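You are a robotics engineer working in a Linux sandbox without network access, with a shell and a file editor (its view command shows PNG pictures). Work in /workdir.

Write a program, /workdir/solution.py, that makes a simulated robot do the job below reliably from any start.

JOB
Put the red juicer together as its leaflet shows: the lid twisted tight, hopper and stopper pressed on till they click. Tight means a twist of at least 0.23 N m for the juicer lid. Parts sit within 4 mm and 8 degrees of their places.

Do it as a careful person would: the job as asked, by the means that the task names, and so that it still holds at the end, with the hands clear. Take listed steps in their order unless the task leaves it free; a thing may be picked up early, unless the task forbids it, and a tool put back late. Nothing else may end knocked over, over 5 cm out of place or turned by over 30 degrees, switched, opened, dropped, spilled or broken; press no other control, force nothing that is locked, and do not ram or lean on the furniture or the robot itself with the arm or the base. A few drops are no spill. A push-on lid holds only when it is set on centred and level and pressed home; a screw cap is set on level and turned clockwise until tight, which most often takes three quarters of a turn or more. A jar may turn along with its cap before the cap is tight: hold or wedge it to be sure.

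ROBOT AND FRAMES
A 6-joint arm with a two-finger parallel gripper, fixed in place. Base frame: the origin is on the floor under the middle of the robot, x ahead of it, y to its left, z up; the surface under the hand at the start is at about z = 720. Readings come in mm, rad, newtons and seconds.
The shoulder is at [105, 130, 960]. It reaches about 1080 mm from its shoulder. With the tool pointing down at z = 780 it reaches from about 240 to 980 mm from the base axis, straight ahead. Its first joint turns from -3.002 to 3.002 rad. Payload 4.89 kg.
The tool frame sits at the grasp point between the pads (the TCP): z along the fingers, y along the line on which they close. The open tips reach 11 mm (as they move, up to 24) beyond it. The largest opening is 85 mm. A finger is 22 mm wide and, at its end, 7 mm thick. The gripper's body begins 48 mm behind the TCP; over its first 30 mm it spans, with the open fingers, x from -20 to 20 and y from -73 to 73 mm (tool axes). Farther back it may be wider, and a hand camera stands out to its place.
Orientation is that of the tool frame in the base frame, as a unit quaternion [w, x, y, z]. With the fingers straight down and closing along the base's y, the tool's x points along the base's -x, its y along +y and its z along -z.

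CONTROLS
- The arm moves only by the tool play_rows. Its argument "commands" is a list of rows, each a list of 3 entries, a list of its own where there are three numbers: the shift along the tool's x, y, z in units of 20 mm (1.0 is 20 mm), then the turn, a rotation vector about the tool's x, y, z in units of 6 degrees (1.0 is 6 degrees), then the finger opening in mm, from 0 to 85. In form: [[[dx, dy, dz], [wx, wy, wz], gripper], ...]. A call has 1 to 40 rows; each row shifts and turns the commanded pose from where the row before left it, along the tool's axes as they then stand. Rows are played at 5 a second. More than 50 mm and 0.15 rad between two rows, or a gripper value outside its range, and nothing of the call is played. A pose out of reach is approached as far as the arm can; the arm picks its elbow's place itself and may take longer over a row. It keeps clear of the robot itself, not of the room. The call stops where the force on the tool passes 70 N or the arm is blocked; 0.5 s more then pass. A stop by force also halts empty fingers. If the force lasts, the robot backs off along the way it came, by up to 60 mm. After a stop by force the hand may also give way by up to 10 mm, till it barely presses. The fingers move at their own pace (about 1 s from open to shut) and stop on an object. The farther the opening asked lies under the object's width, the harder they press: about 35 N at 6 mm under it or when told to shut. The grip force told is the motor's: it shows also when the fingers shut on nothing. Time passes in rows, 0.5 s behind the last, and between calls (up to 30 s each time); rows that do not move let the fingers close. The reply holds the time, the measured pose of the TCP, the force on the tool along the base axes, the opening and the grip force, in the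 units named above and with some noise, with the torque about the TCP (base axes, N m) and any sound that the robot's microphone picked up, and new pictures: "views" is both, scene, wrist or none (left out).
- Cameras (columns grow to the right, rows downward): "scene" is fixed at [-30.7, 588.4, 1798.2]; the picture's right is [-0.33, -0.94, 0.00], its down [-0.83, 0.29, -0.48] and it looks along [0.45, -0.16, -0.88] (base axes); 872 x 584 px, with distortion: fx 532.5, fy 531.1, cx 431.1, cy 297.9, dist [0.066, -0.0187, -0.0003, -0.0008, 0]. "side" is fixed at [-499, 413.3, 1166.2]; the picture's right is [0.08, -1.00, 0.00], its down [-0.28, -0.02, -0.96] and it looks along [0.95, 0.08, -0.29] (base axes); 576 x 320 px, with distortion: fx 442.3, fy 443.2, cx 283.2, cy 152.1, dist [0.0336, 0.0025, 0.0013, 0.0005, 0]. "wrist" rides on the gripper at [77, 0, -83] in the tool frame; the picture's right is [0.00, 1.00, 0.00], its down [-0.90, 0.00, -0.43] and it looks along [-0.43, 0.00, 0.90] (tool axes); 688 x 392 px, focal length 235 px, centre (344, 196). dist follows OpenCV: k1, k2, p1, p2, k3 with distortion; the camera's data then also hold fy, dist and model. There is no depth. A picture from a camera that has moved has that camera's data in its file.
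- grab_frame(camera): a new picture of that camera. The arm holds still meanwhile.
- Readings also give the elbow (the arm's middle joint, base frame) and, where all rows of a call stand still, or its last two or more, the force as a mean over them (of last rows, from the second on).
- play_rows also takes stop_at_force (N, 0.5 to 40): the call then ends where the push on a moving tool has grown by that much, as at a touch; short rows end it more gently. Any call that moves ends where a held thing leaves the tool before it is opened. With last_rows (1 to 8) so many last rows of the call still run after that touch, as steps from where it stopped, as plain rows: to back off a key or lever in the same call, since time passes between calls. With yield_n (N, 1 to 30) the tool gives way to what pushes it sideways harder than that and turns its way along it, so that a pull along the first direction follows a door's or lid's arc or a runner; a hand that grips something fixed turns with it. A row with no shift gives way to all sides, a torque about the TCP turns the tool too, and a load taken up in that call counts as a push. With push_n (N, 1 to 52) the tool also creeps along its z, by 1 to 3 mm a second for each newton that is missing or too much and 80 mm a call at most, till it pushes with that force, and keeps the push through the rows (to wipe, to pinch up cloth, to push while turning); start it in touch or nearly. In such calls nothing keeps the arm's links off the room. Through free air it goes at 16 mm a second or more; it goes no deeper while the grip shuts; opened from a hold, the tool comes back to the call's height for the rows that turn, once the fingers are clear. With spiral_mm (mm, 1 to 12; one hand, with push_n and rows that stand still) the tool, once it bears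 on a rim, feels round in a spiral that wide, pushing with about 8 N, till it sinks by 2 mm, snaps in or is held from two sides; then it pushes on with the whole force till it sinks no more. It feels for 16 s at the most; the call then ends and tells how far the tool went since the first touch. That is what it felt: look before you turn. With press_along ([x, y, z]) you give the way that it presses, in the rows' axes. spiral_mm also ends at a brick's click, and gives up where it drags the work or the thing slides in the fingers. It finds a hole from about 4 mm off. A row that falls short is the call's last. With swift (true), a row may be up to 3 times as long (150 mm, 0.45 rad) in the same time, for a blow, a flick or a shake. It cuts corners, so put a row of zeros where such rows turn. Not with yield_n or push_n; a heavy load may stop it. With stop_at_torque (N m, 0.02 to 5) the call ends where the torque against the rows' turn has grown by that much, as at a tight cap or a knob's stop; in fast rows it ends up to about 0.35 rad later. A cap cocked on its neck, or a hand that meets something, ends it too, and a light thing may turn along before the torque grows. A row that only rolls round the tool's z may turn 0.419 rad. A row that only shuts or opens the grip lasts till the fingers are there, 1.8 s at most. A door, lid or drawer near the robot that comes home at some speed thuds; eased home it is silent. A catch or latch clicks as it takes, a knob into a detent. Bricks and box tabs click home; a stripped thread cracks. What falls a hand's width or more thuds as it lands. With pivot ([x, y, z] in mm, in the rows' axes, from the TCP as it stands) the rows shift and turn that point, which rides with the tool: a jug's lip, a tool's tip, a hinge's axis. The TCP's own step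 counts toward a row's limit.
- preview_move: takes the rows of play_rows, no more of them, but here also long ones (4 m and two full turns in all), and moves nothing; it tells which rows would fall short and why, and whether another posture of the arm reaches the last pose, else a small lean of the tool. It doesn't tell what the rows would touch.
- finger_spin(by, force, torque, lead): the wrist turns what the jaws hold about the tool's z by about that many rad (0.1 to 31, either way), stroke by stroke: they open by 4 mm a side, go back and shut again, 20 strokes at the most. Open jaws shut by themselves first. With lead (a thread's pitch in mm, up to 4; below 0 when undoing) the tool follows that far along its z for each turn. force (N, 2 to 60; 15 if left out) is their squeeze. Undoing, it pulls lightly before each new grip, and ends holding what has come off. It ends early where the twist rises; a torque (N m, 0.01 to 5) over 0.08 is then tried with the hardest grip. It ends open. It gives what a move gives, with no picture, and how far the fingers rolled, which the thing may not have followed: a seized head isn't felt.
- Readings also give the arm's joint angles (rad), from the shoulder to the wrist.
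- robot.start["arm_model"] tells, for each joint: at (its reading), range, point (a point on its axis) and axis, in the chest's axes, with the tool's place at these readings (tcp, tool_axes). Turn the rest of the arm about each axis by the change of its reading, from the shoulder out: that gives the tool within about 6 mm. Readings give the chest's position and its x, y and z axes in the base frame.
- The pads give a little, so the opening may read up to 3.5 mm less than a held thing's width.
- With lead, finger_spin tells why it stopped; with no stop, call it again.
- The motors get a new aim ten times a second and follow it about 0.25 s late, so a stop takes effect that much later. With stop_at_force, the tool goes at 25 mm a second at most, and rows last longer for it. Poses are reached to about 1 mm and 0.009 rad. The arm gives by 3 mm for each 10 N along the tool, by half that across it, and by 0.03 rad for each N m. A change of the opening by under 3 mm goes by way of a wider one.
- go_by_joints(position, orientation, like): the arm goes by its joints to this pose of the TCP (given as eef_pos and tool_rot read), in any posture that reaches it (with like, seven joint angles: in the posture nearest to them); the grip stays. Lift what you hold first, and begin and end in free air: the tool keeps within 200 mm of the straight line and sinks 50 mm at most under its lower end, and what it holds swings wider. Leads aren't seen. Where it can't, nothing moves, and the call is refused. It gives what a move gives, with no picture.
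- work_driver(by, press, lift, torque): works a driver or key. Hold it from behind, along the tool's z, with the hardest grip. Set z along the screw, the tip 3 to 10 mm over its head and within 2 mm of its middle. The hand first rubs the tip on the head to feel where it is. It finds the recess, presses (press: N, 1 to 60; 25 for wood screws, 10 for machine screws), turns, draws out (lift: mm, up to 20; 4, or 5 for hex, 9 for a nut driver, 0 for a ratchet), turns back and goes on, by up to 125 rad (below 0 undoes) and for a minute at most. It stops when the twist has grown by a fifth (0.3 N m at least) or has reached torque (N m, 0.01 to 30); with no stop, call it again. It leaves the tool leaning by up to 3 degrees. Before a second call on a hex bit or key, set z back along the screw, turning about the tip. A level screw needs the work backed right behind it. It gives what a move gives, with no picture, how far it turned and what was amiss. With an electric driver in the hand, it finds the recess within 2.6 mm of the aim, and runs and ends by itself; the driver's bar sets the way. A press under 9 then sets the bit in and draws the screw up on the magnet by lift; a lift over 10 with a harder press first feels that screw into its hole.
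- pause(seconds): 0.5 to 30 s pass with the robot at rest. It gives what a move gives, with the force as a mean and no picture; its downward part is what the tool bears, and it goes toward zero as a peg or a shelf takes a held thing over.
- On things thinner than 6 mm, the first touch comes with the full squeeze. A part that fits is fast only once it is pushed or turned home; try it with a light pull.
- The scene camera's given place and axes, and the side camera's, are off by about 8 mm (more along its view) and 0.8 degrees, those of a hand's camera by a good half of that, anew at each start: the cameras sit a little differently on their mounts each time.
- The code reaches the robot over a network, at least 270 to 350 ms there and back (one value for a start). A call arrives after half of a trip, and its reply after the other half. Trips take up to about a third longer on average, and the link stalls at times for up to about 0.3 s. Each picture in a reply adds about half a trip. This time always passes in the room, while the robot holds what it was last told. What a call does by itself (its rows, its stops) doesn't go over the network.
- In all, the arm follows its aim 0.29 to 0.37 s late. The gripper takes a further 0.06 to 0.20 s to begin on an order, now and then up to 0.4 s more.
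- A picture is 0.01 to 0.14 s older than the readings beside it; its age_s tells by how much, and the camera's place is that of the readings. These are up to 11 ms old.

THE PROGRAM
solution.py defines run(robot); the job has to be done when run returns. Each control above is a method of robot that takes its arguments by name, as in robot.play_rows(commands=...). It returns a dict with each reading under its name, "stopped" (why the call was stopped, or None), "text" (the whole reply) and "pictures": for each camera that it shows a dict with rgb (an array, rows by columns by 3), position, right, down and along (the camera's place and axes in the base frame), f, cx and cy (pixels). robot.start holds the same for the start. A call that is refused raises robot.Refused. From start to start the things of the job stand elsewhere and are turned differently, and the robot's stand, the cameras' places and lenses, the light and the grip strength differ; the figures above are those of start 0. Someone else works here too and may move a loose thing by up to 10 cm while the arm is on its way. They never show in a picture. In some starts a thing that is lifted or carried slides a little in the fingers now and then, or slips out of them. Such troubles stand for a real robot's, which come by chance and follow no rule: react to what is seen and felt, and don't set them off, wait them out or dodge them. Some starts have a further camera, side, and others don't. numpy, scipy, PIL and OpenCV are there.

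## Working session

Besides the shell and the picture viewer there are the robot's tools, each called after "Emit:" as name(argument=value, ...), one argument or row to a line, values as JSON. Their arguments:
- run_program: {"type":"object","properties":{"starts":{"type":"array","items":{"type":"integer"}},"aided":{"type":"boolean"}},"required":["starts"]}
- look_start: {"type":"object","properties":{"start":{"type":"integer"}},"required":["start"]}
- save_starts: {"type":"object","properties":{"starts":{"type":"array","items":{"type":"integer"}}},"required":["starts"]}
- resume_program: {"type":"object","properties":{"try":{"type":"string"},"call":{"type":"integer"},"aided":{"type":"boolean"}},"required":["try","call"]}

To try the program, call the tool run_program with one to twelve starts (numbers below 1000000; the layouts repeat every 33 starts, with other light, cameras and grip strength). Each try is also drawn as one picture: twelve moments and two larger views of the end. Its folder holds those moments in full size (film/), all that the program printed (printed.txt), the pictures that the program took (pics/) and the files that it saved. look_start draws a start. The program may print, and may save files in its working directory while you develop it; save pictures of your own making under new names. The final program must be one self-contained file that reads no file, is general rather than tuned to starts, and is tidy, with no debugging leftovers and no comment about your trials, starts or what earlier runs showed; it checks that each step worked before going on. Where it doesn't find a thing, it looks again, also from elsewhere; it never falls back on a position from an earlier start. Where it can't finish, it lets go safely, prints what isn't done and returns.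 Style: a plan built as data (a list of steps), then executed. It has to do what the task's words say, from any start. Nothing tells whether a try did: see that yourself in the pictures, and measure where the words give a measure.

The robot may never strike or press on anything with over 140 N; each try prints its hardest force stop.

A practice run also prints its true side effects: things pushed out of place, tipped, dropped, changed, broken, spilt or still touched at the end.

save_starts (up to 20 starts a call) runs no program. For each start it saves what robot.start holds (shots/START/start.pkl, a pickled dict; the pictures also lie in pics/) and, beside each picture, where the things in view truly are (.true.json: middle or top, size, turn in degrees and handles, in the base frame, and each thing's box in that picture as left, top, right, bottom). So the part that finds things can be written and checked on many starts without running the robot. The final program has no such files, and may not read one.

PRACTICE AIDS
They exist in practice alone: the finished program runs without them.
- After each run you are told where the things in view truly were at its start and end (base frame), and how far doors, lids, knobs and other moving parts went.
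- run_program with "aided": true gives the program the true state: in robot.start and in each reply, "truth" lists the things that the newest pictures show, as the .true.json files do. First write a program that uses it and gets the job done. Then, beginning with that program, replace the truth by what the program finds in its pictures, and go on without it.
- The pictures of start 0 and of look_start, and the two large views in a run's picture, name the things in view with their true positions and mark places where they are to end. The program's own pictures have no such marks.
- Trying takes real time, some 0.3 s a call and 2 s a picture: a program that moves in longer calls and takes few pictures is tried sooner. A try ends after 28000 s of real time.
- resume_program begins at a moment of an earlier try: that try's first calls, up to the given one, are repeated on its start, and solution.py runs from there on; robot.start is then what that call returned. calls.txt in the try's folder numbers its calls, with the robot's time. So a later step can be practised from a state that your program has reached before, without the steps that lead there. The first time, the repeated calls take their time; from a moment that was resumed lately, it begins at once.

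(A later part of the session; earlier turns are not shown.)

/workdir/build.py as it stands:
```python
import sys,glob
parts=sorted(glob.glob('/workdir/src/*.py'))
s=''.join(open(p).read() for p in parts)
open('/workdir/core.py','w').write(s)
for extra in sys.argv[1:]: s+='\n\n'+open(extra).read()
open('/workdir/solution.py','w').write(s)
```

```bash
cd /workdir; cat src/b_sight.py; cat dbg.py ex_lie2.py shots.py
```

```text
# ---------------------------------------------------------------- pictures

LENS = np.array([77.0, 0.0, -83.0])                                          # in the tool frame
LENS_AXES = np.array([[0, -0.9028, -0.4301], [1, 0, 0], [0, -0.4301, 0.9028]])  # right, down, along


def edge_tensor(rgb, grain=0.0, shadows=0.0):
    """Products xx, xy, yy of the colour gradients, in units of a faint edge that stands out from the grain.

    Slopes that are wider than `shadows` pixels are left out.
    """
    image = rgb.astype(np.float32)
    image = 13 * np.sqrt(image + 6) - 7 * np.sqrt(259 - image)
    if shadows:
        image = 1.3 * (image - cv2.GaussianBlur(image, (0, 0), shadows))
    gx, gy = cv2.Scharr(image, -1, 1, 0, scale=1 / 32), cv2.Scharr(image, -1, 0, 1, scale=1 / 32)
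    mean = np.full((1, 3), 1 / 3 / (1.5 + 1.5 * grain) ** 2, np.float32)
    return cv2.merge([cv2.transform(product, mean) for product in (gx * gx, gx * gy, gy * gy)])


def sample(image, pixels):
    pixels = pixels.astype(np.float32)
    return cv2.remap(image, pixels[..., 0], pixels[..., 1], cv2.INTER_LINEAR, borderMode=cv2.BORDER_REPLICATE)


class View:
    """A picture of the hand camera. `mount` is the camera's pose on the tool, shared by all views."""

    def __init__(self, picture, position, opening, mount):
        axes = np.array([picture["right"], picture["down"], picture["along"]], float).T
        self.tool = pose(position, Rotation.from_matrix(axes @ LENS_AXES.T).as_matrix())
        self.rgb, self.opening, self.mount = picture["rgb"], opening, mount
        self.focal = picture["f"]
        self.centre = np.array([picture["cx"], picture["cy"]]) - 0.5
        self.size = np.array(self.rgb.shape[1::-1])
        self.grain = 1.5 * np.sqrt(np.percentile(edge_tensor(self.rgb)[::3, ::3, ::2].sum(axis=-1), 35))
        self.tensor = edge_tensor(self.rgb, self.grain)
        self.burnt = cv2.erode(np.uint8(cv2.blur(self.rgb, (3, 3)).min(axis=-1) > 248), np.ones((3, 3)))
        self.free = self.mask()

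    @property
    def camera(self):
        return self.tool @ self.mount

    def pixels(self, local):
        return local[..., :2] / np.maximum(local[..., 2:], 1) * self.focal + self.centre

    def project(self, points):
        return self.pixels(carry(inverse(self.camera), points))

    def laid_flat(self, image, plane, size):
        """An image of this view as it falls on a plane, which is given as a map from (column, row, 1)."""
        into = (inverse(self.camera) @ plane)[:3]
        lens = np.array([[self.focal, 0, self.centre[0]], [0, self.focal, self.centre[1]], [0, 0, 1]])
        flat = cv2.warpPerspective(image, lens @ into, size, flags=cv2.INTER_LINEAR | cv2.WARP_INVERSE_MAP,
                                   borderMode=cv2.BORDER_REPLICATE)
        flat[into[2, 1] * np.arange(size[1])[:, None] + into[2, 2] < -into[2, 0] * np.arange(size[0])] = 0
        return flat

    def mask(self):
        """The pixels that show neither the hand nor the picture's border."""
        mask = np.pad(np.ones(self.size[::-1] - 8, np.uint8), 4)
        for corners in hand_pieces(self.opening)[:-3]:
            pixels = self.pixels(carry(inverse(self.mount), corners.reshape(-1, 3)))
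            hull = cv2.convexHull(np.clip(pixels + 0.5, -5000, 5000).astype(np.int32))
            cv2.fillConvexPoly(mask, hull, 0)
            cv2.polylines(mask, [hull], True, 0, 6)
        return mask

    def shows(self, points):
        """Which points lie in the picture and not behind the hand."""
        columns, rows = np.clip(self.project(points) + 0.5, 0, self.size - 1).astype(int).T
        return self.free[rows, columns] > 0

    def visible(self, shape, frame, samples, others):
        """Those of a shape's samples that the picture can show."""
        eye = self.camera[:3, 3]
        samples = samples[self.shows(carry(frame, samples[:, :3]))]
        for other, place in [(shape, frame), *others]:
            back = inverse(place)
            samples = samples[~other.hides(carry(back @ frame, samples[:, :3]), carry(back, eye), other is shape)]
        return samples

    def edges(self, shape, frame, others):
        return self.visible(shape, frame, shape.outline(carry(inverse(frame), self.camera[:3, 3])), others)

    def match(self, edges, frame, spread):
        """Look across each edge sample for the picture's edges, within about `spread` pixels.

        Gives the samples in the camera's frame, the change of their pixel offset per mm that they
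        move, the offsets to the edges found and how clear those are (0 to 1).
        """
        into = inverse(self.camera) @ frame
        local = carry(into, edges[:, :3])
        pixels = self.pixels(local)
        along = unit(self.pixels(local + 0.2 * edges[:, 3:] @ into[:3, :3].T) - pixels)
        nx, ny = -along[:, 1:], along[:, :1]
        stride = max(0.7, spread / 5)
        count = int(2.5 * spread / stride) + 2
        steps = np.arange(-count, count + 1) * stride
        xx, xy, yy = np.moveaxis(sample(self.tensor, pixels[:, None] + steps[:, None] * np.c_[nx, ny][:, None]), -1, 0)
        across = np.maximum(xx * nx * nx + 2 * xy * nx * ny + yy * ny * ny, 0)
        size = np.sqrt(across)
        before, peak, after = size[:, :-2], size[:, 1:-1], size[:, 2:]
        offsets = steps[1:-1] + stride * np.clip((after - before) / (2 * (2 * peak - before - after) + 1e-6), -1, 1)
        aligned = (across / (xx + yy + 1e-3))[:, 1:-1] ** 4
        weights = ((peak > before) & (peak >= after)) * aligned * peak ** 2 / (peak ** 2 + 1.5)
        weights = weights * np.exp(-0.5 * (offsets / spread) ** 2)
        pull = weights ** 2 * np.sqrt(np.minimum(peak, 8))
        offset = np.sum(pull * offsets, axis=1) / (pull.sum(axis=1) + 1e-9)
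        depth = np.maximum(local[:, 2:], 1)
        slope = np.c_[nx, ny, -(nx * local[:, :1] + ny * local[:, 1:2]) / depth] * self.focal / depth
        return local, slope, offset, weights.max(axis=1)


# ---------------------------------------------------------------- fitting a shape to pictures

LOOSE = (30, 30, 30, 30, 30, 30)


def fit(shape, frame, views, others=(), start=8.0, slack=LOOSE, slack_axes=None, calibrate=False):
    """Move a shape till its edges lie on those of the pictures; gives its pose and the match (0 to 1).

    `start` is how many pixels it may be off. `slack` tells how far it is likely to shift along (mm)
    and turn about (degrees) the base's axes, or `slack_axes`. With `calibrate`, the camera's mount
    is corrected as well.
    """
    first = frame
    axes = np.eye(3) if slack_axes is None else slack_axes
    prior = 1 / np.square(np.r_[slack[:3], np.radians(slack[3:]), [8] * 3, [0.012] * 3])
    free = 12 if calibrate else 6
    moved = np.zeros(12)
    spreads = np.r_[np.geomspace(max(start, 1.0), 0.9, 3 + int(3 * np.log2(max(start, 1.0)))), 0.8, 0.8]
    for index, spread in enumerate(spreads):
        if index % 4 == 0:
            edges = [view.edges(shape, frame, others) for view in views]
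        pivot = carry(frame, shape.middle)
        matrix, vector = np.diag(prior), -prior * moved
        for view, seen in zip(views, edges):
            if len(seen) < 5:
                continue
            local, slope, offset, weight = view.match(seen, frame, spread)
            world = slope @ view.camera[:3, :3].T
            lever = carry(frame, seen[:, :3]) - pivot
            rows = np.hstack([world @ axes, np.cross(lever, world) @ axes, -slope, -np.cross(local, slope)])
            weight = weight / (4 + spread ** 2)
            matrix += rows.T @ (rows * weight[:, None])
            vector += rows.T @ (offset * weight)
        step = np.zeros(12)
        step[:free] = np.linalg.solve(matrix[:free, :free], vector[:free])
        moved += step
        frame = shift(*(pivot + axes @ step[:3])) @ pose(axes=spin(axes @ step[3:6])) @ shift(*-pivot) @ frame
        if calibrate:
            views[0].mount[:] = views[0].mount @ pose(step[6:9], spin(step[9:]))
    if not shape.repeats:  # its turn about its own axis can't be seen, and stays as it was
        frame[:3, :3] = swing(first[:3, 2], frame[:3, 2]) @ first[:3, :3]
    return frame, agreement(shape, frame, views, others)


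def agreement(shape, frame, views, others=()):
    """The share of a shape's edges that the pictures show where they should be; one direction alone counts little.

    Of a white thing, few edges are expected where the picture is burnt out.
    """
    found, expected = 0.0, min(15.0, 0.1 * len(shape.edges))
    for view in views:
        seen = view.edges(shape, frame, others)
        if len(seen) >= 5:
            local, slope, _, weight = view.match(seen, frame, 0.9)
            due = 1 - 0.85 * (shape.paint[0] == "white") * sample(view.burnt, view.pixels(local)[None])[0]
            normals = unit(slope[:, :2])
            shown, whole = (np.linalg.det(normals.T @ (normals * share[:, None]) + 0.2 * np.eye(2))
                            for share in (weight, due))
            found += due.sum() * np.sqrt(shown / whole)
            expected += due.sum()
    return found / expected
import pickle,time,os,traceback,builtins
LOG=open('log.txt','w');SHOTS=[];VIEWS={};SPY=[None]
def log(*a): builtins.print(*a,file=LOG,flush=True)
def print(*a): log('!!!',*a);builtins.print(f'#{SPY[0].n}',' '.join(map(str,a))[:70])
def desc(T): return 'None' if T is None else f"{T[0,3]:.1f},{T[1,3]:.1f},{T[2,3]:.1f} y{heading(T[:3,0]):.0f} t{angle(T[:3,2],UP):.1f}"
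def rel(A,B):
    D=inverse(A)@B;return f"{np.round(D[:3,3],1).tolist()} r{np.round(Rotation.from_matrix(D[:3,:3]).as_rotvec(degrees=True),1).tolist()}".replace(' ','')
class Spy:
    def __init__(s,robot): s.r=robot;s.Refused=robot.Refused;s.start=robot.start;s.n=0
    def __getattr__(s,k):
        def f(**a):
            r=getattr(s.r,k)(**a);s.n+=1
            extra=[l.split('; the comm')[0].replace('the force on the tool changed by as much as was asked','FORCE') for l in r['text'].split('\n') if l.split(':')[0] not in ('t','eef_pos','tool_rot','wrist_force','torque','gripper_width','grasp_force','joint angles','elbow','chest position','chest axes',"joints allow a turn about the tool's z of",'mean force') and 'pics/' not in l and l.strip()]
            o=' '.join(f'{x[:4]}{y}' for x,y in a.items() if x not in('commands','views','press_along'))
            log(f"  #{s.n} {k[:4]}{len(a.get('commands',[]))}{'P' if r['pictures'] else ''} {o} "+f"{r.get('eef_pos')}F{r.get('wrist_force')}{'T'+str(r['torque']) if length(np.array(r['torque']))>.12 else ''}".replace(' ','')+f" w{r.get('gripper_width')}",*extra)
            if 'leant' in r['text'] or 'blocked' in r['text'].split('stopped')[-1]: builtins.print(f'#{s.n} LEANT/BLOCKED')
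            if length(np.array(r['wrist_force']))>22: builtins.print(f'#{s.n} FORCE',r['wrist_force'])
            return r
        return f
def shot(tag,views,name,frame,room):
    for v in views:
        if id(v) not in VIEWS: VIEWS[id(v)]=(v,)
        SHOTS.append((f'{tag}#{v.n}',v.n,name,frame.copy(),[(k,p.copy()) for k,p in room.places.items() if k!=name]))
def wrap(cls,name,after=None,before=None):
    old=getattr(cls,name)
    def f(self,*a,**k):
        if before: before(self,*a,**k)
        r=old(self,*a,**k)
        if after: after(self,r,*a,**k)
        return r
    setattr(cls,name,f)
ALL={};VF=open('views.pkl','wb');import resource
def _v(s,r,*a,**k):
    s.n=SPY[0].n;pickle.dump((s.n,(cv2.imencode('.png',s.rgb)[1],s.tool,s.opening)),VF);VF.flush()
wrap(View,'__init__',_v)
def shot(tag,views,name,frame,room):
    for v in views: SHOTS.append((tag,v.n,name,frame.copy(),[(k,p.copy()) for k,p in room.places.items() if k!=name]))
def _m(s,r,name,views,start=6,twins=1): name in s.room.places and log('measure',name,desc(s.room.places[name]),round(r,2));shot('m',views[-2 if len(views)==2 else -1:],name,s.room.places[name],s.room)
wrap(Eyes,'measure',_m)
wrap(Eyes,'calibrate',lambda s,r,f,v:log('calibrate',r,desc(f),desc(s.room.places.get('base')),rel(pose(LENS,LENS_AXES),s.arm.mount)))
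wrap(Eyes,'survey',lambda s,r,names,*a:log('survey',a,'; '.join(f'{n} {desc(s.room.places.get(n))}' for n in names)))
wrap(Eyes,'search_round',lambda s,r,name,p,d,v=None,hint=None,least=0:log('search_round',name,np.round(p),d,r,desc(s.room.places.get(name))))
wrap(Eyes,'search_aloft',lambda s,r,name,p,v=():log('search_aloft',name,np.round(p),name in s.room.places,desc(s.room.places.get(name))))
def _r(s,r): log('inhand',rel(inverse(s.on_part),s.held),'at',desc(s.arm.tool@s.held),round(agreement(SHAPES[s.name],s.arm.tool@s.held,[s.arm.view],s.eyes.known()),2));shot('hand',[s.arm.view],s.name,s.arm.tool@s.held,s.room)
wrap(Hand,'remeasure',_r)
def _p(s,name,grip,on_part,views): s.on_part=on_part;log('pick',name,f'w{grip.width} pitch{angle(on_part[:3,2],-UP):.0f} roll{s.arm.kinematics.roll(s.room.places[name]@on_part):.0f}')
wrap(Hand,'pick',None,_p)
wrap(Hand,'expect',None,lambda s,name,v:shot('exp',[v],name,s.room.places[name],s.room))
wrap(Hand,'lower',lambda s,r,seat:log('lowered',rel(seat.frame,s.arm.tool@s.held)),lambda s,seat:log('lower',desc(seat.frame),'drop',seat.drop))
wrap(Fitter,'carry_out',None,lambda s,st:log('=====',st.part))
wrap(Fitter,'set_aside',None,lambda s,n,v:print('aside',n))
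wrap(Fitter,'aim_at_spout',lambda s,r:log('spout',desc(s.room.places['bowl']),heading(s.room.places['bowl'][:3,0])))
def _s(s,r,st):
    S=SHAPES[st.part];e=inverse(s.seat(st).frame)@s.room.places[st.part];o=carry(e,S.middle)-S.middle
    if length(o)<40: log('SITS',st.part,r,np.round(o,1),'tilt',round(float(angle(e[:3,2],UP)),1),'yaw',round(heading(e[:3,0]),1),'click',s.arm.clicked)
wrap(Fitter,'sits',_s)
FIT=[None]
wrap(Fitter,'__init__',lambda s,r,robot:FIT.__setitem__(0,s))
_run=run
def run(robot):
    SPY[0]=Spy(robot)
    try: _run(SPY[0])
    except BaseException: log(traceback.format_exc());builtins.print('CRASH',traceback.format_exc()[-300:])
    log('MEM',resource.getrusage(0).ru_maxrss//1024,'CPU',round(time.process_time()))
    pickle.dump((SHOTS,ALL,FIT[0].arm.mount,FIT[0].room.places),open('shots.pkl','wb'))
def _rt(s,r,a,b):
    g=s.room_for(np.array([a,*r]),s.body())
    if len(g)>4 and g[1:-1].min()<min(g[0],g[-1],14)-1: log('  route tight',np.round(g).astype(int).tolist())
wrap(Pilot,'route',_rt)
def _cl(s,t,h,aside):
    if aside and getattr(s,'_n',None)!=SPY[0].n: s._n=SPY[0].n;log('  route: tries roundabout')
wrap(Pilot,'climb',None,_cl)
_search=search
def search(shape,sweep,possible,*a,**k):
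    r=_search(shape,sweep,possible,*a,**k)
    if FIT[0].room.lost and r[0] is not None: log('   cand',np.round(carry(r[0],shape.middle)),'t',round(angle(r[0][:3,2],UP)),round(r[1],2),'views',[v.n for v in sweep.views][:4])
    return r
def _body(robot):
    f=Fitter(robot);f.persist(f.eyes.find_base,2);f.persist(f.take_stock,2)
    rng=np.random.default_rng(int(abs(robot.start['eef_pos'][0])*10)+int(robot.start['pictures']['wrist']['rgb'].sum())%1000)
    for st in PLAN:
        name=st.part;sh=SHAPES[name];f.arm.clicked=False
        def lay():
            views=f.eyes.locate(name)
            for k in range(40):
                rests=sh.rests()[1:-1];rest=rests[rng.integers(len(rests))]
                spot=carry(f.room.bench,(rng.uniform(-220,220),rng.uniform(100,220) if k<12 and name=='auger' else rng.uniform(-190,200),0))
                F=shift(*spot[:2],f.room.ground(spot[None])[0])@turn('z',rng.uniform(0,360))@shift(*-carry(rest,sh.middle)[:2])@rest
                sk=carry(F,sh.skin)
                if f.room.clearance(sk,skip=(name,),floor=-np.inf).min()<8 or np.ptp(f.room.ground(sk))>0: continue
                for grip in grips_on(name):
                    frames=np.array([turn('z',y)@grip.frame for y in range(0,360,grip.every)])
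                    a=f.chooser.costs(f.room.places[name]@frames,hand_skin(grip.opening),name,40)
                    b=f.chooser.costs(F@frames,hand_skin(grip.opening),name,40)
                    if np.isfinite(a.min()+b.min()):
                        F=F@turn('z',grip.every*(b.argmin()-a.argmin()))
                        f.hand.pick(name,grip,frames[a.argmin()],views);s=Seat(F,entry=4)
                        f.pilot.travel(f.hand.over(s,20),look=True);f.hand.remeasure()
                        f.arm.follow([shift(z=-30)@f.arm.aim],stop_at_force=4);f.hand.let_go();return F
            print('harness: no way',name)
        try:
            if name in ('strainer','auger','hopper','pusher','stopper'):
                F=f.persist(lay,3);f.hand.failed=[]
                if F is not None:
                    m=carry(F,sh.middle);print('laid',name,np.round(carry(inverse(f.room.bench),m)[:2]),'t',round(angle(F[:3,2],UP)),'out',round(angle(F[:3,2]*(1,1,0),m*(1,1,0))));log('   at',np.round(m))
                    f.pilot.travel(f.pilot.raised(f.arm.aim,f.room.board+200));f.room.places.pop(name)
                    try: f.eyes.locate(name,m*(1,1,0)+f.room.board*UP+np.r_[rng.normal(0,50,2),0])
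                    except Trouble as t: print('NOT FOUND',name);f.room.places[name]=F
            f.persist(lambda:f.carry_out(st),4);f.left.pop(0)
        except Trouble as t:
            print('FAIL',t)
            if name not in ('auger','pusher'): break
            f.left.pop(0)
    f.retire()
_run=_body
"""shots.py run 'name[:tag],...' size cols [from to]"""
from dev import *
import sys
def load(run):
    S,ALL,mount,places=pickle.load(open(f'/workdir/runs/{run}/shots.pkl','rb'))
    if not ALL:
        f=open(f'/workdir/runs/{run}/views.pkl','rb')
        while True:
            try: n,x=pickle.load(f);ALL[n]=x
            except EOFError: break
    def view(n):
        png,tool,op=ALL[n];A=tool[:3,:3]@LENS_AXES
        v=View(dict(rgb=cv2.imdecode(png,1),right=A[:,0],down=A[:,1],along=A[:,2],f=FOCAL(run),cx=344,cy=196),tool[:3,3],op,mount);v.n=n
        return v
    return S,ALL,view,mount,places
def FOCAL(run):
    import glob,json
    return json.load(open(sorted(glob.glob(f'/workdir/runs/{run}/pics/*wrist.json'))[0]))['f']
if __name__=='__main__':
    S,ALL,view,mount,places=load(sys.argv[1]);ims=[]
    lo,hi=map(int,sys.argv[5:7]) if len(sys.argv)>5 else (0,9999)
    for tag,n,name,F,others in S:
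        if lo<=n<=hi and any(k=='all' or k==name or k==f'{name}:{tag}' for k in sys.argv[2].split(',')):
            ims.append(overlay(view(n),SHAPES[name],F,[(SHAPES[k],p) for k,p in others],size=int(sys.argv[3]),label=f'{name} {tag}{n}'))
    sheet(ims,int(sys.argv[4]))
```

```bash
cd /workdir; python3 build.py; cp solution.py solution_safe.py; wc -l solution.py; ls -la runs/035_start202; nproc; free -g
```

```text
1859 solution.py
total 104792
drwxr-xr-x   4 agent agent      4096 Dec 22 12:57 .
drwxr-xr-x 240 agent agent     12288 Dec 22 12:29 ..
-rw-r--r--   1 agent agent     10799 Jan  1  1970 calls.txt
drwxr-xr-x   2 agent agent      4096 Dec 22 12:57 film
-rw-r--r--   1 agent agent   1627617 Jan  1  1970 film.png
-rw-r--r--   1 agent agent     48305 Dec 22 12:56 log.txt
drwxr-xr-x   2 agent agent     20480 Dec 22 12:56 pics
-rw-r--r--   1 agent agent       631 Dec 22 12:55 printed.txt
-rw-r--r--   1 agent agent    595637 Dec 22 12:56 shots.pkl
-rw-r--r--   1 agent agent    105597 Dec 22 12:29 solution.py
-rw-r--r--   1 agent agent 104856515 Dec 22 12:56 views.pkl
2
               total        used        free      shared  buff/cache   available
Mem:               3           0           3           0           0           3
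Swap:              0           0           0
```

Emit:
run_program(
  starts=[224],
)

```text
start 224: the program ran to its end; ended at 829 s after 250 calls; force stops 0; side effects: none; picture: runs/036_start224/film.png
truly, at the start (base frame, mm): juice jug middle [664.0, 132.0, 772.0], turned 36.0 degrees; pulp cup middle [755.0, 71.0, 772.0], turned 90.0 degrees; froth sieve middle [391.0, 270.0, 736.0], turned 179.0 degrees; juicer bowl middle [329.0, 736.0, 762.0], turned -45.0 degrees; hub seal middle [444.0, 166.0, 725.0], turned -106.0 degrees; wiper frame middle [101.0, 804.0, 753.0], turned 57.0 degrees; strainer cone middle [798.0, 337.0, 765.0], turned -177.0 degrees; juicer auger middle [246.0, 361.0, 754.0], turned -150.0 degrees; food pusher middle [312.0, 469.0, 772.0], turned 138.0 degrees; juicer lid middle [192.0, 550.0, 770.0], turned -20.0 degrees; feed hopper middle [905.0, 169.0, 747.0], turned -165.0 degrees; drip stopper middle [588.0, 144.0, 739.0], turned 100.0 degrees
truly, at the end (base frame, mm): juice jug middle [583.0, 391.0, 782.0], turned -45.0 degrees; pulp cup middle [420.0, 553.0, 782.0], turned -45.0 degrees; froth sieve middle [582.0, 391.0, 825.0], turned -45.0 degrees; juicer bowl middle [501.0, 471.0, 897.0], turned -44.0 degrees; hub seal middle [499.0, 473.0, 873.0], turned -107.0 degrees; wiper frame middle [500.0, 473.0, 894.0], turned 58.0 degrees; strainer cone middle [499.0, 473.0, 905.0], turned -176.0 degrees; juicer auger middle [501.0, 472.0, 912.0], turned -173.0 degrees; food pusher middle [499.0, 473.0, 1003.0], turned 139.0 degrees; juicer lid middle [500.0, 473.0, 961.0], turned -108.0 degrees; feed hopper middle [500.0, 473.0, 1012.0], turned -165.0 degrees; drip stopper middle [568.0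, 405.0, 886.0], turned -154.0 degrees
the froth sieve is no longer where it was
the arm was stopped on its way (stopped in row 15: the held thing left the tool; the commanded pose is now the measured one)
The juicer is put together.
```

```bash
cd /workdir; for s in 202 187 194 201; do echo == $s; cat runs/035_start$s/printed.txt; done; awk '/#18[0-9] /,/#232 /' runs/035_start202/log.txt | grep -v '^  #' | head -60
```

```text
== 202
#38 the arm was stopped on its way (stopped in row 21: the held thing left
#55 the arm was stopped on its way (stopped in row 19: the held thing left
#135 laid strainer [ 172. -134.] t 71 out 96
#149 there is no clear way for the hand
#186 laid auger [ 215. -103.] t 90 out 91
#231 NOT FOUND auger
#285 laid hopper [ 182. -119.] t 61 out 31
#319 laid pusher [-132. -172.] t 85 out 89
#355 laid stopper [-211.  115.] t 66 out 159
#369 aside stopper
#385 aside stopper
#398 aside stopper
#410 no grip on the stopper suits its place
#415 aside stopper
#433 aside stopper
#445 aside stopper
#459 no grip on the stopper suits its place
== 187
#37 the arm was stopped on its way (stopped in row 14: the held thing left
#129 laid strainer [ -79. -119.] t 71 out 121
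#163 laid auger [-190. -136.] t 90 out 144
#223 laid hopper [ -25. -150.] t 61 out 1
#263 laid pusher [ -90. -154.] t 85 out 109
#299 laid stopper [ 129. -103.] t 66 out 80
#346 NOT FOUND stopper
== 194
#46 the froth sieve is no longer where it was
#115 harness: no way strainer
#130 the strainer does not sit in its place
#157 laid auger [-107. -174.] t 90 out 132
#214 laid hopper [-36. 170.] t 61 out 58
#218 NOT FOUND hopper
#218 a place can't be looked at
#219 a place can't be looked at
#220 a place can't be looked at
#221 a place can't be looked at
#222 FAIL a place can't be looked at
== 201
#54 the froth sieve is no longer where it was
#139 laid strainer [ -64. -129.] t 71 out 123
#167 harness: no way auger
#219 laid hopper [-198.   62.] t 61 out 100
#255 laid pusher [122. 191.] t 85 out 138
#290 laid stopper [ -13. -134.] t 66 out 161
#305 aside stopper
#342 the stopper does not sit in its place
#408 the stopper is nowhere to be seen
#449 the stopper is nowhere to be seen
#492 the stopper is nowhere to be seen
#493 FAIL the stopper is nowhere to be seen
inhand [0.9,0.3,-1.1]r[-1.1,-0.6,0.0] at 437.6,-157.8,756.4 y-90 t1.3 0.49
inhand [0.7,0.2,-0.9]r[-0.5,-0.4,0.0] at 600.4,-254.3,777.7 y113 t89.8 0.56
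!!! laid auger [ 215. -103.] t 90 out 91
   at [ 585. -285.  756.]
   cand [ 586. -285.  755.] t 98 0.26 views [188, 189]
search_round auger [ 563. -243.  728.] 310 False None
   cand [ 623. -211.  756.] t 137 0.11 views [188, 189, 190, 191]
search_aloft auger [ 563. -243.  728.] False None
   cand [ 588. -288.  758.] t 10 0.18 views [192, 193, 194, 195]
   cand [ 588. -277.  746.] t 167 0.18 views [192, 193, 194, 195]
   cand [ 586. -286.  758.] t 90 0.31 views [200, 201]
search_round auger [ 588. -277.  746.] 200 False None
   cand [ 574. -307.  767.] t 160 0.14 views [192, 193, 194, 195]
   cand [ 585. -286.  756.] t 91 0.34 views [202, 203]
search_round auger [ 574. -307.  767.] 200 False None
   cand [ 409. -691.  744.] t 161 0.15 views [192, 193, 194, 195]
   cand [ 311. -706.  750.] t 168 0.09 views [204, 205]
search_round auger [ 409. -691.  744.] 200 False None
survey (320, 4, 2) auger None
   cand [638.   8. 884.] t 116 0.17 views [206, 207]
search_aloft auger [688. -70. 728.] False None
  route: tries roundabout
   cand [ 593. -275.  760.] t 5 0.17 views [208, 209, 210, 211]
   cand [ 585. -286.  756.] t 90 0.39 views [208, 209, 210, 211]
   cand [ 575. -289.  750.] t 118 0.22 views [226, 227]
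search_round auger [ 585. -286.  756.] 200 False None
   cand [ 953. -686.  751.] t 148 0.15 views [208, 209, 210, 211]
   cand [ 963. -698.  748.] t 173 0.12 views [228, 229]
search_round auger [ 953. -686.  751.] 200 False None
   cand [ 477. -692.  742.] t 162 0.14 views [208, 209, 210, 211]
   cand [ 339. -700.  757.] t 95 0.12 views [230, 231]
search_round auger [ 477. -692.  742.] 200 False None
survey (250, 6, 3) auger None
!!! NOT FOUND auger
===== auger
```

```bash
cd /workdir; cat src/a_shapes.py | sed -n 95,345p; cat dev.py
```

```text
        corners[corners[:, 0] == 0, 0] = -min(core) - 20
        self.low = corners.min(0) - 6
        r, z = np.meshgrid(*(np.arange(a, b + 6, self.CELL) for a, b in zip(self.low, corners.max(0))),
                           indexing="ij")
        outline = corners.astype(np.float32)
        self.table = -np.array([cv2.pointPolygonTest(outline, point, True)
                                for point in zip(r.ravel(), z.ravel())], np.float32).reshape(r.shape)

    def distance(self, points):
        x = np.abs(points[..., 0] - self.at[0]) - self.core[0]
        y = np.abs(points[..., 1] - self.at[1]) - self.core[1]
        r = np.maximum(x, y)
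        if not self.square:
            r = np.hypot(np.maximum(x, 0), np.maximum(y, 0)) + np.minimum(r, 0)
        i, j = (r - self.low[0]) / self.CELL, (points[..., 2] - self.low[1]) / self.CELL
        row, column = np.clip(i, 0, self.table.shape[0] - 1), np.clip(j, 0, self.table.shape[1] - 1)
        return (self.table[(row + 0.5).astype(int), (column + 0.5).astype(int)]
                + np.hypot(i - row, j - column) * self.CELL)

    def skin(self, step=9.0):
        closed = np.vstack([self.profile, self.profile[:1]])
        rings = [ring(r, z, self.core, self.at, self.square, step)[:, :3]
                 for a, b in zip(closed, closed[1:]) if a[0] or b[0]
                 for r, z in np.linspace(a, b, int(length(b - a) / step) + 1, endpoint=False)]
        return np.vstack(rings)


def line(start, end, step=3.0):
    """Edge samples as rows of position and direction."""
    start, end = np.array(start, float), np.array(end, float)
    count = max(2, int(length(end - start) / step))
    along = (np.arange(count)[:, None] + 0.5) / count
    return np.hstack([start + along * (end - start), np.tile(unit(end - start), (count, 1))])


def ring(r, z, core=(0, 0), at=(0, 0), square=False, step=3.0):
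    """Edge samples of a level circle, or of a rectangle with round or square corners."""
    a, b = core
    pieces = []
    if not square:
        count = 4 * int(np.clip(np.pi * r / 2 / step, 2 if a else 6, 18))
        t = (np.arange(count) + 0.5) * 2 * np.pi / count
        c, s = np.cos(t), np.sin(t)
        pieces.append(np.c_[r * c + a * np.sign(c), r * s + b * np.sign(s), 0 * t + z, -s, c, 0 * t])
    if a:
        x, y = (a + r, b + r) if square else (a, b)
        for side in (-1, 1):
            pieces.append(line((-x, side * (b + r), z), (x, side * (b + r), z), step))
            pieces.append(line((side * (a + r), -y, z), (side * (a + r), y, z), step))
    return np.vstack(pieces) + [at[0], at[1], 0, 0, 0, 0]


def rings(corners, **sweep):
    return np.vstack([ring(r, z, **sweep) for r, z in corners])


def post(r, low, high, inner=0.0):
    return [(inner, low), (r, low), (r, high), (inner, high)]


@dataclass
class Shape:
    solids: list
    edges: np.ndarray     # sharp edges
    flanks: tuple = ()    # round walls, whose outline depends on the view: (r, z, r, z[, x, y])
    paint: tuple = ()     # a colour and points that have it
    repeats: int = 0      # after which turn, in degrees, it looks the same again; 0 if it is round
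    twins: tuple = ()     # turns about its middle that leave it looking much the same
    beaker: bool = False

    def __post_init__(self):
        self.skin = np.vstack([solid.skin() for solid in self.solids])
        self.height = self.skin[:, 2].max()
        self.radius = length(self.skin[:, :2]).max()
        self.middle = np.array([0, 0, self.height / 2])
        self.reach = length(self.skin - self.middle).max()

    def rests(self):
        """The poses in which it lies still on level ground: upright, on its sides and upside down."""
        tipped, weight = [], self.skin.mean(axis=0)
        for yaw in {0: [0], 180: [0, 90], 360: [90]}[self.repeats]:
            side = carry(turn("z", yaw), [*self.skin, weight])[:, ::2].astype(np.float32)
            hull = cv2.convexHull(side[:-1])[:, 0]
            for a, b in zip(hull, np.roll(hull, -1, axis=0)):
                lean, size = heading(b - a), length(b - a)
                if 15 < lean < 165 and size > 8 and -3 < (side[-1] - a) @ unit(b - a) < size + 3:
                    tipped.append(turn("y", lean) @ turn("z", yaw))
        return [self.grounded(rest) for rest in [np.eye(4), *tipped, turn("y", 180)]]

    def grounded(self, turned):
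        return shift(z=-carry(turned, self.skin)[:, 2].min()) @ turned

    def baffles(self, frame):
        """Whether it is a beaker on its side, whose open end pictures hardly tell from its foot."""
        return self.beaker and abs(frame[2, 2]) < 0.4

    def distance(self, points):
        return np.min([solid.distance(points) for solid in self.solids], axis=0)

    def hides(self, points, eye, own=False):
        """Which points the shape hides from an eye, both in its frame. Clear walls hide only its own."""
        hidden = np.zeros(len(points), bool)
        opaque = [solid for solid in self.solids if own or not solid.clear]
        way = unit(eye - points)
        nearest = np.sum((self.middle - points) * way, axis=1)
        near = length(points + np.maximum(nearest, 0)[:, None] * way - self.middle) < self.reach
        if opaque and near.any():
            steps = np.maximum(nearest[near] - self.reach, 0)[:, None] + np.arange(1.5, 2 * self.reach, 1.7)
            rays = points[near, None] + steps[..., None] * way[near, None]
            for solid in opaque:
                hidden[near] |= solid.distance(rays).min(axis=1) < -0.55
        return hidden

    def outline(self, eye):
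        """All edges, with the outlines that the round walls have for this eye."""
        pieces = [self.edges]
        for r0, z0, r1, z1, *at in self.flanks:
            at = np.array([*(at or (0, 0)), 0.0])
            x, y, z = eye - at
            cosine = (r0 + (r1 - r0) * (z - z0) / (z1 - z0)) / (np.hypot(x, y) + 1e-6)
            if abs(cosine) < 0.9:
                for side in (-1, 1):
                    t = np.arctan2(y, x) + side * np.arccos(cosine)
                    out = np.array([np.cos(t), np.sin(t), 0])
                    if np.all(out * at >= 0):
                        pieces.append(line(at + r0 * out + z0 * UP, at + r1 * out + z1 * UP, 2.5))
        return np.vstack(pieces)


POCKET = 115.0       # from the juicer's axis to the middle of a pocket in its tray
SPOUT_HOLE = 96.5    # from the bowl's axis to the hole for the stopper
UPSIDE_DOWN = (turn("x", 180),)
LABELS = np.vstack([line((side * 100, y, 9), (side * 140, y, 9)) for side in (-1, 1) for y in (-53, -50, -47)])


def beaker(clear):
    sweep = dict(core=(32, 19))
    wall = Solid([(0, 0), (10, 0), (10, 88), (7.5, 88), (7.5, 3), (0, 3)], clear=clear, **sweep)
    corners = [(10, 3, 10, 85, x, y) for x in (-32, 32) for y in (-19, 19)]
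    return Shape([wall], rings([(9.6, 87.6), (7.4, 87.8), (9.3, 0.5)], **sweep), corners,
                 ("clear" if clear else "dark", rings([(7.4, 50), (7.4, 70), (10.1, 45)], step=9, **sweep)), 180,
                 UPSIDE_DOWN, beaker=True)


def juicer_base():
    tray, pocket = dict(core=(128, 26), square=True), dict(core=(33, 20), square=True)
    solids = [Solid([(0, 8), (64, 8), (64, 135), (0, 135)]), Solid(post(64, 135, 146.5, 60.4)),
              Solid(post(5, 135, 175)), Solid(post(40, 0, 8), **tray)]
    collar = rings([(63.7, 146.3), (61.8, 146.5), (60.4, 135)])
    edges = [collar[np.abs(collar[:, 1]) > 21], rings([(64, 123), (64, 8)]),
             rings([(39.7, 7.7), (40, 0)], step=5, **tray)]
    for x in (-POCKET, POCKET):
        solids.append(Solid(post(14, 8, 13, 10.5), at=(x, 0), **pocket))
        edges.append(rings([(11.9, 13)], at=(x, 0), step=5, **pocket))
    return Shape(solids, np.vstack(edges), [(64, 10, 64, 144), (4.7, 138, 4.7, 172)],
                 ("red", rings([(64.1, 40), (64.1, 90)], step=12)), 360)


def juicer_bowl():
    juice, pulp = dict(core=(22.3, 5), at=(85, 0), square=True), dict(core=(21, 11), at=(-81.5, 0), square=True)
    solids = [Solid([(7, 0), (59, 0), (59, 68), (56, 68), (56, 4), (7, 4)], clear=True),
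              Solid(post(10, 0, 16, 7)), Solid(post(5, 0, 18), **juice), Solid(post(5, 0, 27), **pulp)]
    spouts = np.vstack([rings([(5, 18), (5, 0)], **juice), rings([(5, 27), (5, 0)], **pulp)])
    spouts = spouts[np.abs(spouts[:, 0]) > 61]
    edges = [rings([(58.8, 68), (56, 68), (59, 0), (10, 16)]), spouts, ring(5.5, 18, at=(SPOUT_HOLE, 0))]
    return Shape(solids, np.vstack(edges), [(59, 3, 59, 65)], ("dark", line((-105, 0, 27), (-70, 0, 27))), 360,
                 tuple(turn("z", yaw) for yaw in range(10, 360, 10)))


def round_shape(profile, edges, flanks, colour, painted, twins=()):
    return Shape([Solid(profile)], rings(edges), flanks, (colour, rings(painted, step=9)), twins=twins)


def froth_sieve():
    sweep = dict(core=(27, 14), square=True)
    frame = Solid([(7.5, 0), (11, 0), (11, 14), (15, 14), (15, 22), (10, 22), (7.5, 19)], **sweep)
    return Shape([frame], rings([(15, 21.7), (7.6, 19), (7.6, 2.5), (15, 14)], **sweep), (),
                 ("orange", ring(12, 22, step=8, **sweep)), 180)


SHAPES = {
    "base": juicer_base(),
    "pulp cup": beaker(clear=False),
    "juice jug": beaker(clear=True),
    "froth sieve": froth_sieve(),
    "bowl": juicer_bowl(),
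    "hub seal": round_shape(post(18.7, 0, 10, 11.5), [(18.7, 9.6), (11.5, 9.6), (18.7, 0.4), (11.5, 0.4)], (),
                            "orange", [(15, 10), (15, 0), (18.8, 5)], UPSIDE_DOWN),
    "wiper frame": Shape([Solid(post(53.5, 43, 53, 48.3)), Solid(post(53.5, 0, 9, 48.3))],
                         rings([(53.5, 53), (48.3, 52), (48.3, 43), (53.5, 43), (48.3, 9), (53.5, 9),
                                (48.3, 0), (52.5, 0)]), (),
                         ("grey", rings([(51, 53), (51, 0), (48.2, 48), (48.2, 4)], step=9)), twins=UPSIDE_DOWN),
    "strainer": round_shape([(32, 0), (34.5, 0), (42, 56), (53.7, 56), (53.7, 75), (44.2, 75), (41.3, 72), (41, 56)],
                            [(53.6, 75), (44.2, 75), (41.3, 72), (53.7, 56), (34.5, 0), (32, 1)],
                            [(53.7, 57, 53.7, 74), (34.8, 2, 42, 54)], "dark", [(41.1, 64), (53.8, 65)]),
    "auger": round_shape([(0, 0), (28.5, 0), (28.5, 46.5), (13, 50), (13, 66.5), (11.5, 68), (0, 68)],
                         [(28.7, 46.7), (12, 67.5), (13, 50), (28.7, 1.5)], [(13, 51, 13, 66)],
                         "amber", [(6, 68), (13.1, 58), (21, 48.5), (28.6, 24), (18, 0)]),
    "lid": round_shape([(61, 0), (64, 0), (64, 35), (23, 35), (23, 85), (19, 85), (19, 32), (61, 32)],
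                       [(63.7, 34.4), (22.8, 85), (19.1, 85), (19, 34), (64, 0), (64, 5)],
                       [(23, 37, 23, 83), (64, 6, 64, 33)], "clear", [(42, 35)]),
    "hopper": round_shape([(23.5, 0), (27, 0), (27, 19), (51, 44), (47, 44), (22, 19), (19.2, 19), (19.2, 14),
                           (23.5, 14)], [(50.8, 44), (46.9, 44), (19.2, 18.7), (27, 0)],
                          [(27, 1, 27, 18), (28, 20, 50, 43)], "dark", [(35, 32), (27.1, 9)]),
    "pusher": round_shape([(0, 0), (18, 0), (18, 52), (22.5, 52), (22.5, 55), (13, 56), (13, 86), (11.3, 88), (0, 88)],
                          [(22.7, 53.6), (11.4, 87.8), (17.8, 0.7), (18, 52)], [(18, 3, 18, 50), (13, 58, 13, 85)],
                          "white", [(6, 88), (18.1, 25), (13.1, 72)]),
    "packing ring": round_shape(post(16, 0, 11, 6), [(15.8, 11), (6, 11), (16, 0)], (), "white", [(11, 11)]),
    "stopper": round_shape([(0, 0), (5.3, 0), (5.3, 9), (9.3, 9), (9.3, 22), (8.4, 23), (0, 23)],
                           [(8.9, 22.7), (9.1, 9.2), (5, 0.3)], [(9.3, 10, 9.3, 22), (5.3, 1, 5.3, 8)],
                           "red", [(4, 23), (9.4, 16), (5.4, 3)]),
}


# ---------------------------------------------------------------- the hand

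def tip_reach(opening):
    """How far the finger tips reach beyond the TCP at this opening."""
    return np.sqrt(57.0 ** 2 - (opening / 2 - 5) ** 2) - 32.5


def hand_pieces(opening):
    """The pads, the fingers' links and the hand, each as its 2 x 2 x 2 corners in the tool frame."""
    y, tip = opening / 2, tip_reach(opening)
    elbow = 62 + 0.15 * y
    links = [(11, (y, tip - 38), (y + 7, tip - 38), (y, tip), (y + 7, tip)),
             (8, (y + 7, tip - 42), (y + 14, tip - 42), (y + 7, tip - 12), (y + 11, tip - 12)),
             (13, (y + 4, tip - 52), (y + 30, tip - 56), (y + 2, tip - 38), (y + 28, tip - 44)),
             (19.5, (6, -78), (20, -82), (y + 1, tip - 41), (y + 13, tip - 42)),
             (13, (elbow - 14, -88), (elbow + 1, -88), (y + 18, tip - 50), (y + 32, tip - 50)),
             (9, (30, -95), (elbow, -95), (30, -70), (elbow, -72))]
    fingers = [[(x, side * b, c) for x in (-half, half) for b, c in corners]
               for half, *corners in links for side in (-1, 1)]
    boxes = [((-20, 20), (-19, 19), (-80, -50)), ((-32, 32), (-38, 38), (-92, -70)),
             ((-57, -35), (-16, 16), (-122, -68)), ((38, 103), (-16, 16), (-122, -72))]
    body = [[(a, b, c) for a in xs for c in zs for b in ys] for xs, ys, zs in boxes]
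    return np.array(fingers + body, float).reshape(-1, 2, 2, 2, 3)


def hand_skin(opening):
    """Points on the hand and on its camera, in the tool frame."""
    points = [rings([(40, z) for z in range(-190, -90, 16)], step=14)[:, :3]]
    for corners in hand_pieces(opening):
        front = corners[..., 2].max()
        step = 6 if front > 10 else 11 if front > -60 else 17
        shares = [np.linspace(0, 1, int(length(np.diff(corners, axis=axis)).max() / step) + 2) for axis in range(3)]
        grid = np.einsum("ai,bj,ck,ijkn->abcn", *(np.c_[1 - share, share] for share in shares), corners)
        outside = np.ones(grid.shape[:3], bool)
        outside[1:-1, 1:-1, 1:-1] = False
        points.append(grid[outside])
    return np.vstack(points)
from core import *
import pickle
def overlay(view,shape,frame,others=(),size=400,half=None,label=''):
    e=view.edges(shape,frame,others)
    c=view.project(carry(frame,shape.middle)[None])[0]
    d=length(view.camera[:3,3]-carry(frame,shape.middle))
    half=half or max(22,1.25*shape.reach/d*235); k=size/2/half
    M=np.array([[k,0,size/2-k*c[0]],[0,k,size/2-k*c[1]]])
    im=cv2.warpAffine(view.rgb[...,::-1],M,(size,size),flags=cv2.INTER_CUBIC); im=(255*(im/255)**.75).astype(np.uint8)
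    if len(e)>4:
        w=view.match(e,frame,.9)[3]
        for p,x in zip(view.project(carry(frame,e[:,:3])),w):
            q=M@[*p,1]; cv2.circle(im,(int(q[0]*8),int(q[1]*8)),9,(0,255,0) if x>.35 else (255,0,255),-1,cv2.LINE_AA,3)
    cv2.putText(im,label,(2,14),0,.5,(0,0,0),3);cv2.putText(im,label,(2,14),0,.5,(0,255,255),1)
    return im
def sheet(ims,n,path='/workdir/v/a.png'):
    ims=list(ims)
    while len(ims)%n: ims.append(ims[0]*0)
    cv2.imwrite(path,np.vstack([np.hstack(ims[i:i+n]) for i in range(0,len(ims),n)]))
def desc(T): return f"{T[0,3]:.1f},{T[1,3]:.1f},{T[2,3]:.1f} y{heading(T[:3,0]):.1f} t{angle(T[:3,2],UP):.1f}"
```

```bash
cd /workdir; awk '/laid stopper/,/NOT FOUND/' runs/035_start187/log.txt | grep -v '^  #' | head -40; echo; awk '/laid hopper/,/FAIL/' runs/035_start194/log.txt | cut -c1-150| head -30; echo;  awk '/#32[0-9] /,/#360 /' runs/035_start201/log.txt | cut -c1-170| head -70
```

```text
!!! laid stopper [ 129. -103.] t 66 out 80
   at [448. 378. 737.]
   cand [453. 373. 738.] t 163 0.27 views [301, 302]
search_round stopper [382. 348. 728.] 310 False None
   cand [405. 384. 739.] t 32 0.09 views [301, 302, 303, 305]
search_aloft stopper [382. 348. 728.] False None
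   cand [453. 374. 733.] t 11 0.32 views [306, 307, 308, 309]
   cand [452. 374. 734.] t 18 0.35 views [306, 307, 308, 309]
   cand [445. 371. 737.] t 8 0.29 views [314, 315]
search_round stopper [452. 374. 734.] 200 False None
   cand [209. 989. 730.] t 7 0.25 views [306, 307, 308, 309]
   cand [341. 859. 742.] t 17 0.23 views [316, 317]
search_round stopper [209. 989. 730.] 200 False None
   cand [337. 865. 734.] t 12 0.16 views [306, 307, 308, 309]
   cand [341. 857. 740.] t 5 0.23 views [318, 319]
search_round stopper [337. 865. 734.] 200 False None
survey (320, 4, 2) stopper None
   cand [437. 603. 871.] t 112 0.2 views [320, 321]
search_aloft stopper [430. 543. 728.] False None
  route: tries roundabout
   cand [451. 373. 735.] t 6 0.29 views [322, 323, 324, 325]
   cand [451. 373. 735.] t 6 0.29 views [322, 323, 324, 325]
   cand [445. 369. 731.] t 13 0.31 views [341, 342]
search_round stopper [451. 373. 735.] 200 False None
   cand [212. 993. 740.] t 65 0.21 views [322, 323, 324, 325]
   cand [343. 855. 740.] t 28 0.22 views [343, 344]
search_round stopper [212. 993. 740.] 200 False None
   cand [339. 857. 743.] t 14 0.18 views [322, 323, 324, 325]
   cand [338. 863. 733.] t 7 0.23 views [345, 346]
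search_round stopper [339. 857. 743.] 200 False None
survey (250, 6, 3) stopper None
!!! NOT FOUND stopper

!!! laid hopper [-36. 170.] t 61 out 58
   at [631. 653. 754.]
  #215 play2  [638.9,629.0,928.7]F[0.5,-0.4,-1.0] w84.8
  route: tries roundabout
  #216 play40  [660.8,600.5,1041.4]F[-0.6,0.2,-1.0] w84.8
  #217 play39P  [693.8,563.2,1103.2]F[-0.2,1.4,0.7] w84.8
  #218 play36P  [475.0,697.2,1096.7]F[-0.3,-0.3,0.5] w84.8
   cand [632. 654. 753.] t 59 0.59 views [217, 218]
search_round hopper [607. 646. 728.] 310 True 613.7,657.7,741.6 y-18 t58.7
!!! NOT FOUND hopper
===== hopper
!!! a place can't be looked at
  #219 play1 stop12 [475.0,697.1,1111.7]F[0.4,-0.1,0.5] w84.8
===== hopper
!!! a place can't be looked at
  #220 play1 stop12 [475.7,697.6,1127.5]F[-0.7,0.7,0.5] w84.8
===== hopper
!!! a place can't be looked at
  #221 play1 stop12 [474.8,696.3,1142.0]F[-0.6,0.6,-0.2] w84.8
===== hopper
!!! a place can't be looked at
  #222 play1 stop12 [474.5,696.0,1143.4]F[-0.2,0.6,0.0] w84.8 out of reach, approached as far as the arm can: row 1 (row 1: joint 3 at its end (1 is a
!!! FAIL a place can't be looked at

  #320 play14P  [195.9,568.7,766.1]F[0.4,0.0,0.5] w85.1
measure stopper 191.0,547.4,712.8 y-0 t0.0 0.59
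pick stopper w18.6 pitch12 roll19
  #321 play10P  [180.4,538.6,797.6]F[0.5,-0.8,0.1] w32.6
measure stopper 191.0,547.5,713.0 y-0 t0.0 0.51
  #322 play1 stop6 [187.1,543.1,759.5]F[-0.5,-0.7,0.8] w32.6
  #323 play2P stop6 [187.5,544.9,750.8]F[0.2,0.1,-0.1] w32.6
  #324 play4  [187.5,544.8,750.9]F[-0.3,-0.4,-0.1] w18.8
  #325 play3P  [186.5,545.5,786.2]F[-0.1,1.4,-0.8] w18.8
inhand [4.0,4.0,-0.4]r[14.1,-13.9,-0.1] at 193.5,552.4,748.0 y-2 t20.2 0.35
  route tight [18, 27, 27, 34, 40, 40, 40, 40, 40, 40, 40, 40, 40, 40, 40, 37, 29, 30, 35, 34, 35, 29, 24, 26, 27, 18, 18, 16, 13, 13, 7, 5, 1, 5, 3]
  #326 play35P  [572.0,477.6,936.1]F[0.2,-0.7,1.2] w18.8
inhand [7.2,7.2,1.0]r[31.4,-31.1,-0.0] at 572.9,477.5,896.6 y-47 t24.4 0.35
  route tight [3, 5, 1, 5, 8, 10, 12, 13, 13, 13, 13, 13, 14, 14, 14, 15, 15, 15, 15, 15]
  #327 play20P  [583.9,477.6,932.6]F[0.1,0.5,0.0] w18.8
inhand [7.1,7.3,1.1]r[31.5,-31.2,-0.0] at 568.5,477.3,896.3 y-44 t0.3 0.33
lower 568.9,476.5,873.9 y-44 t0.0 drop 0.0
  #328 play2 stop6 [585.2,477.6,921.0]F[-0.6,0.4,0.4] w18.8
  #329 play2 stop6 [584.8,476.5,921.1]F[0.0,-0.4,-0.6] w18.8
  #330 play2P stop5 [583.3,476.5,910.1]F[1.0,-1.3,1.3] w18.8 stopped in row 2: FORCE
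inhand [5.3,5.8,1.8]r[28.6,-28.3,-0.1] at 566.6,476.3,875.9 y-44 t4.0 0.38
lowered [-1.5,-1.7,2.1]r[-3.0,2.6,0.3]
  #331 play3  [583.2,476.6,910.2]F[-0.2,-0.3,-0.4] w26.8
  #332 play1 stop12 [609.1,476.8,948.3]F[-0.2,0.2,0.2] w26.8
  route: tries roundabout
  route tight [28, 35, 35, 21, 40, 40, 40, 40, 40, 40, 40, 40, 40, 40, 40, 40, 40, 40, 40, 40, 40, 40, 40, 40, 40, 40, 40, 29, 17, 4, 9, 13, 18, 23]
  #333 play34P  [573.2,451.1,924.6]F[-0.3,0.4,0.5] w85.1
  route: tries roundabout
  route tight [23, 17, 11, 16, 24, 35, 40, 40, 40, 40, 40, 40, 40, 40, 40, 38, 30, 28, 24, 21, 20, 19, 19, 18, 10, 15, 20, 21, 23]
  #334 play29P  [584.3,465.5,928.0]F[0.5,-0.1,0.0] w85.1
measure stopper 568.9,476.5,873.9 y-44 t0.0 0.3
search_round stopper [569. 476. 885.] 180 False 568.9,476.5,873.9 y-44 t0.0
  #335 play31P  [554.7,521.1,1121.4]F[0.4,0.3,-0.4] w85.1
  #336 play17P  [537.7,439.2,1119.8]F[-0.2,-0.5,0.0] w85.1
   cand [624. 521. 740.] t 5 0.19 views [335, 336]
search_round stopper [569. 476. 885.] 310 False None
  #337 play13P  [583.0,465.5,1121.4]F[0.0,-0.3,-0.5] w85.1
  #338 play8P  [599.3,490.6,1121.4]F[0.1,0.5,0.7] w85.1
   cand [574. 477. 888.] t 9 0.46 views [335, 336, 337, 338]
search_aloft stopper [569. 476. 885.] True 572.3,477.6,876.6 y152 t8.6
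  #339 play10P  [602.9,462.4,1038.1]F[0.7,-0.1,-0.2] w85.1
  #340 play14P  [552.8,425.6,1031.0]F[0.5,0.5,-0.1] w85.1
measure stopper 564.7,479.1,875.1 y151 t26.2 0.48
  #341 play6P  [574.7,469.7,991.0]F[-0.2,-0.2,0.7] w85.1
  #342 play38P  [586.7,466.3,927.2]F[-0.6,0.5,0.3] w85.1
measure stopper 560.0,475.8,879.0 y149 t40.6 0.49
SITS stopper False [-0.7 -1.3  2.3] tilt 40.6 yaw -167.2 click False
!!! the stopper does not sit in its place
  #343 play1 stop12 [593.8,476.8,969.2]F[-0.9,0.3,-0.5] w85.1
===== stopper
  #344 play4P  [583.8,465.5,929.0]F[-0.3,0.0,0.4] w85.1
  route: tries roundabout
  route tight [23, 20, 15, 9, 20, 20, 21, 24, 26, 29, 32, 39, 40, 40, 40, 40, 40, 40, 40, 40, 40, 35, 24, 16, 11, 17, 19, 24]
  #345 play28P  [572.4,453.5,926.6]F[-0.8,-0.8,0.0] w85.1
measure stopper 559.7,475.4,878.9 y148 t42.1 0.44
search_round stopper [567. 476. 887.] 180 False 559.7,475.4,878.9 y148 t42.1
SITS stopper False [-0.6 -1.5  2.1] tilt 42.1 yaw -167.7 click False
  route: tries roundabout
  route tight [24, 18, 13, 8, 6, 19, 31, 40, 40, 40, 40, 40, 40, 40, 40, 40, 40, 40, 40, 40, 40, 40, 40, 40, 40, 40, 40, 40, 40, 40, 40, 40, 40, 40, 40, 40, 40, 40, 40, 3
  #346 play40  [574.3,466.5,1027.1]F[0.0,-0.7,0.2] w85.1
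  #347 play4P  [574.0,465.9,991.9]F[-0.2,0.7,0.4] w85.1
  #348 play12P  [593.5,485.3,987.7]F[-0.6,0.2,0.2] w85.1
spout 499.7,543.7,863.5 y-44 t0.0 -44.34139822978157
pick stopper w18.6 pitch12 roll19
  #349 play27P  [605.0,476.1,950.8]F[0.7,0.9,0.9] w33.2
measure stopper 560.1,475.5,878.9 y149 t40.2 0.43
  #350 play1 stop6 [587.6,474.6,919.7]F[0.5,-0.7,-0.6] w33.2
  #351 play2P stop6 [581.2,476.9,909.8]F[-0.1,0.6,0.0] w33.2
  #352 play4  [581.3,476.8,909.9]F[-0.2,0.1,0.0] w18.1
  #353 play3P  [580.2,476.9,945.8]F[-0.8,0.5,-0.6] w18.1
```

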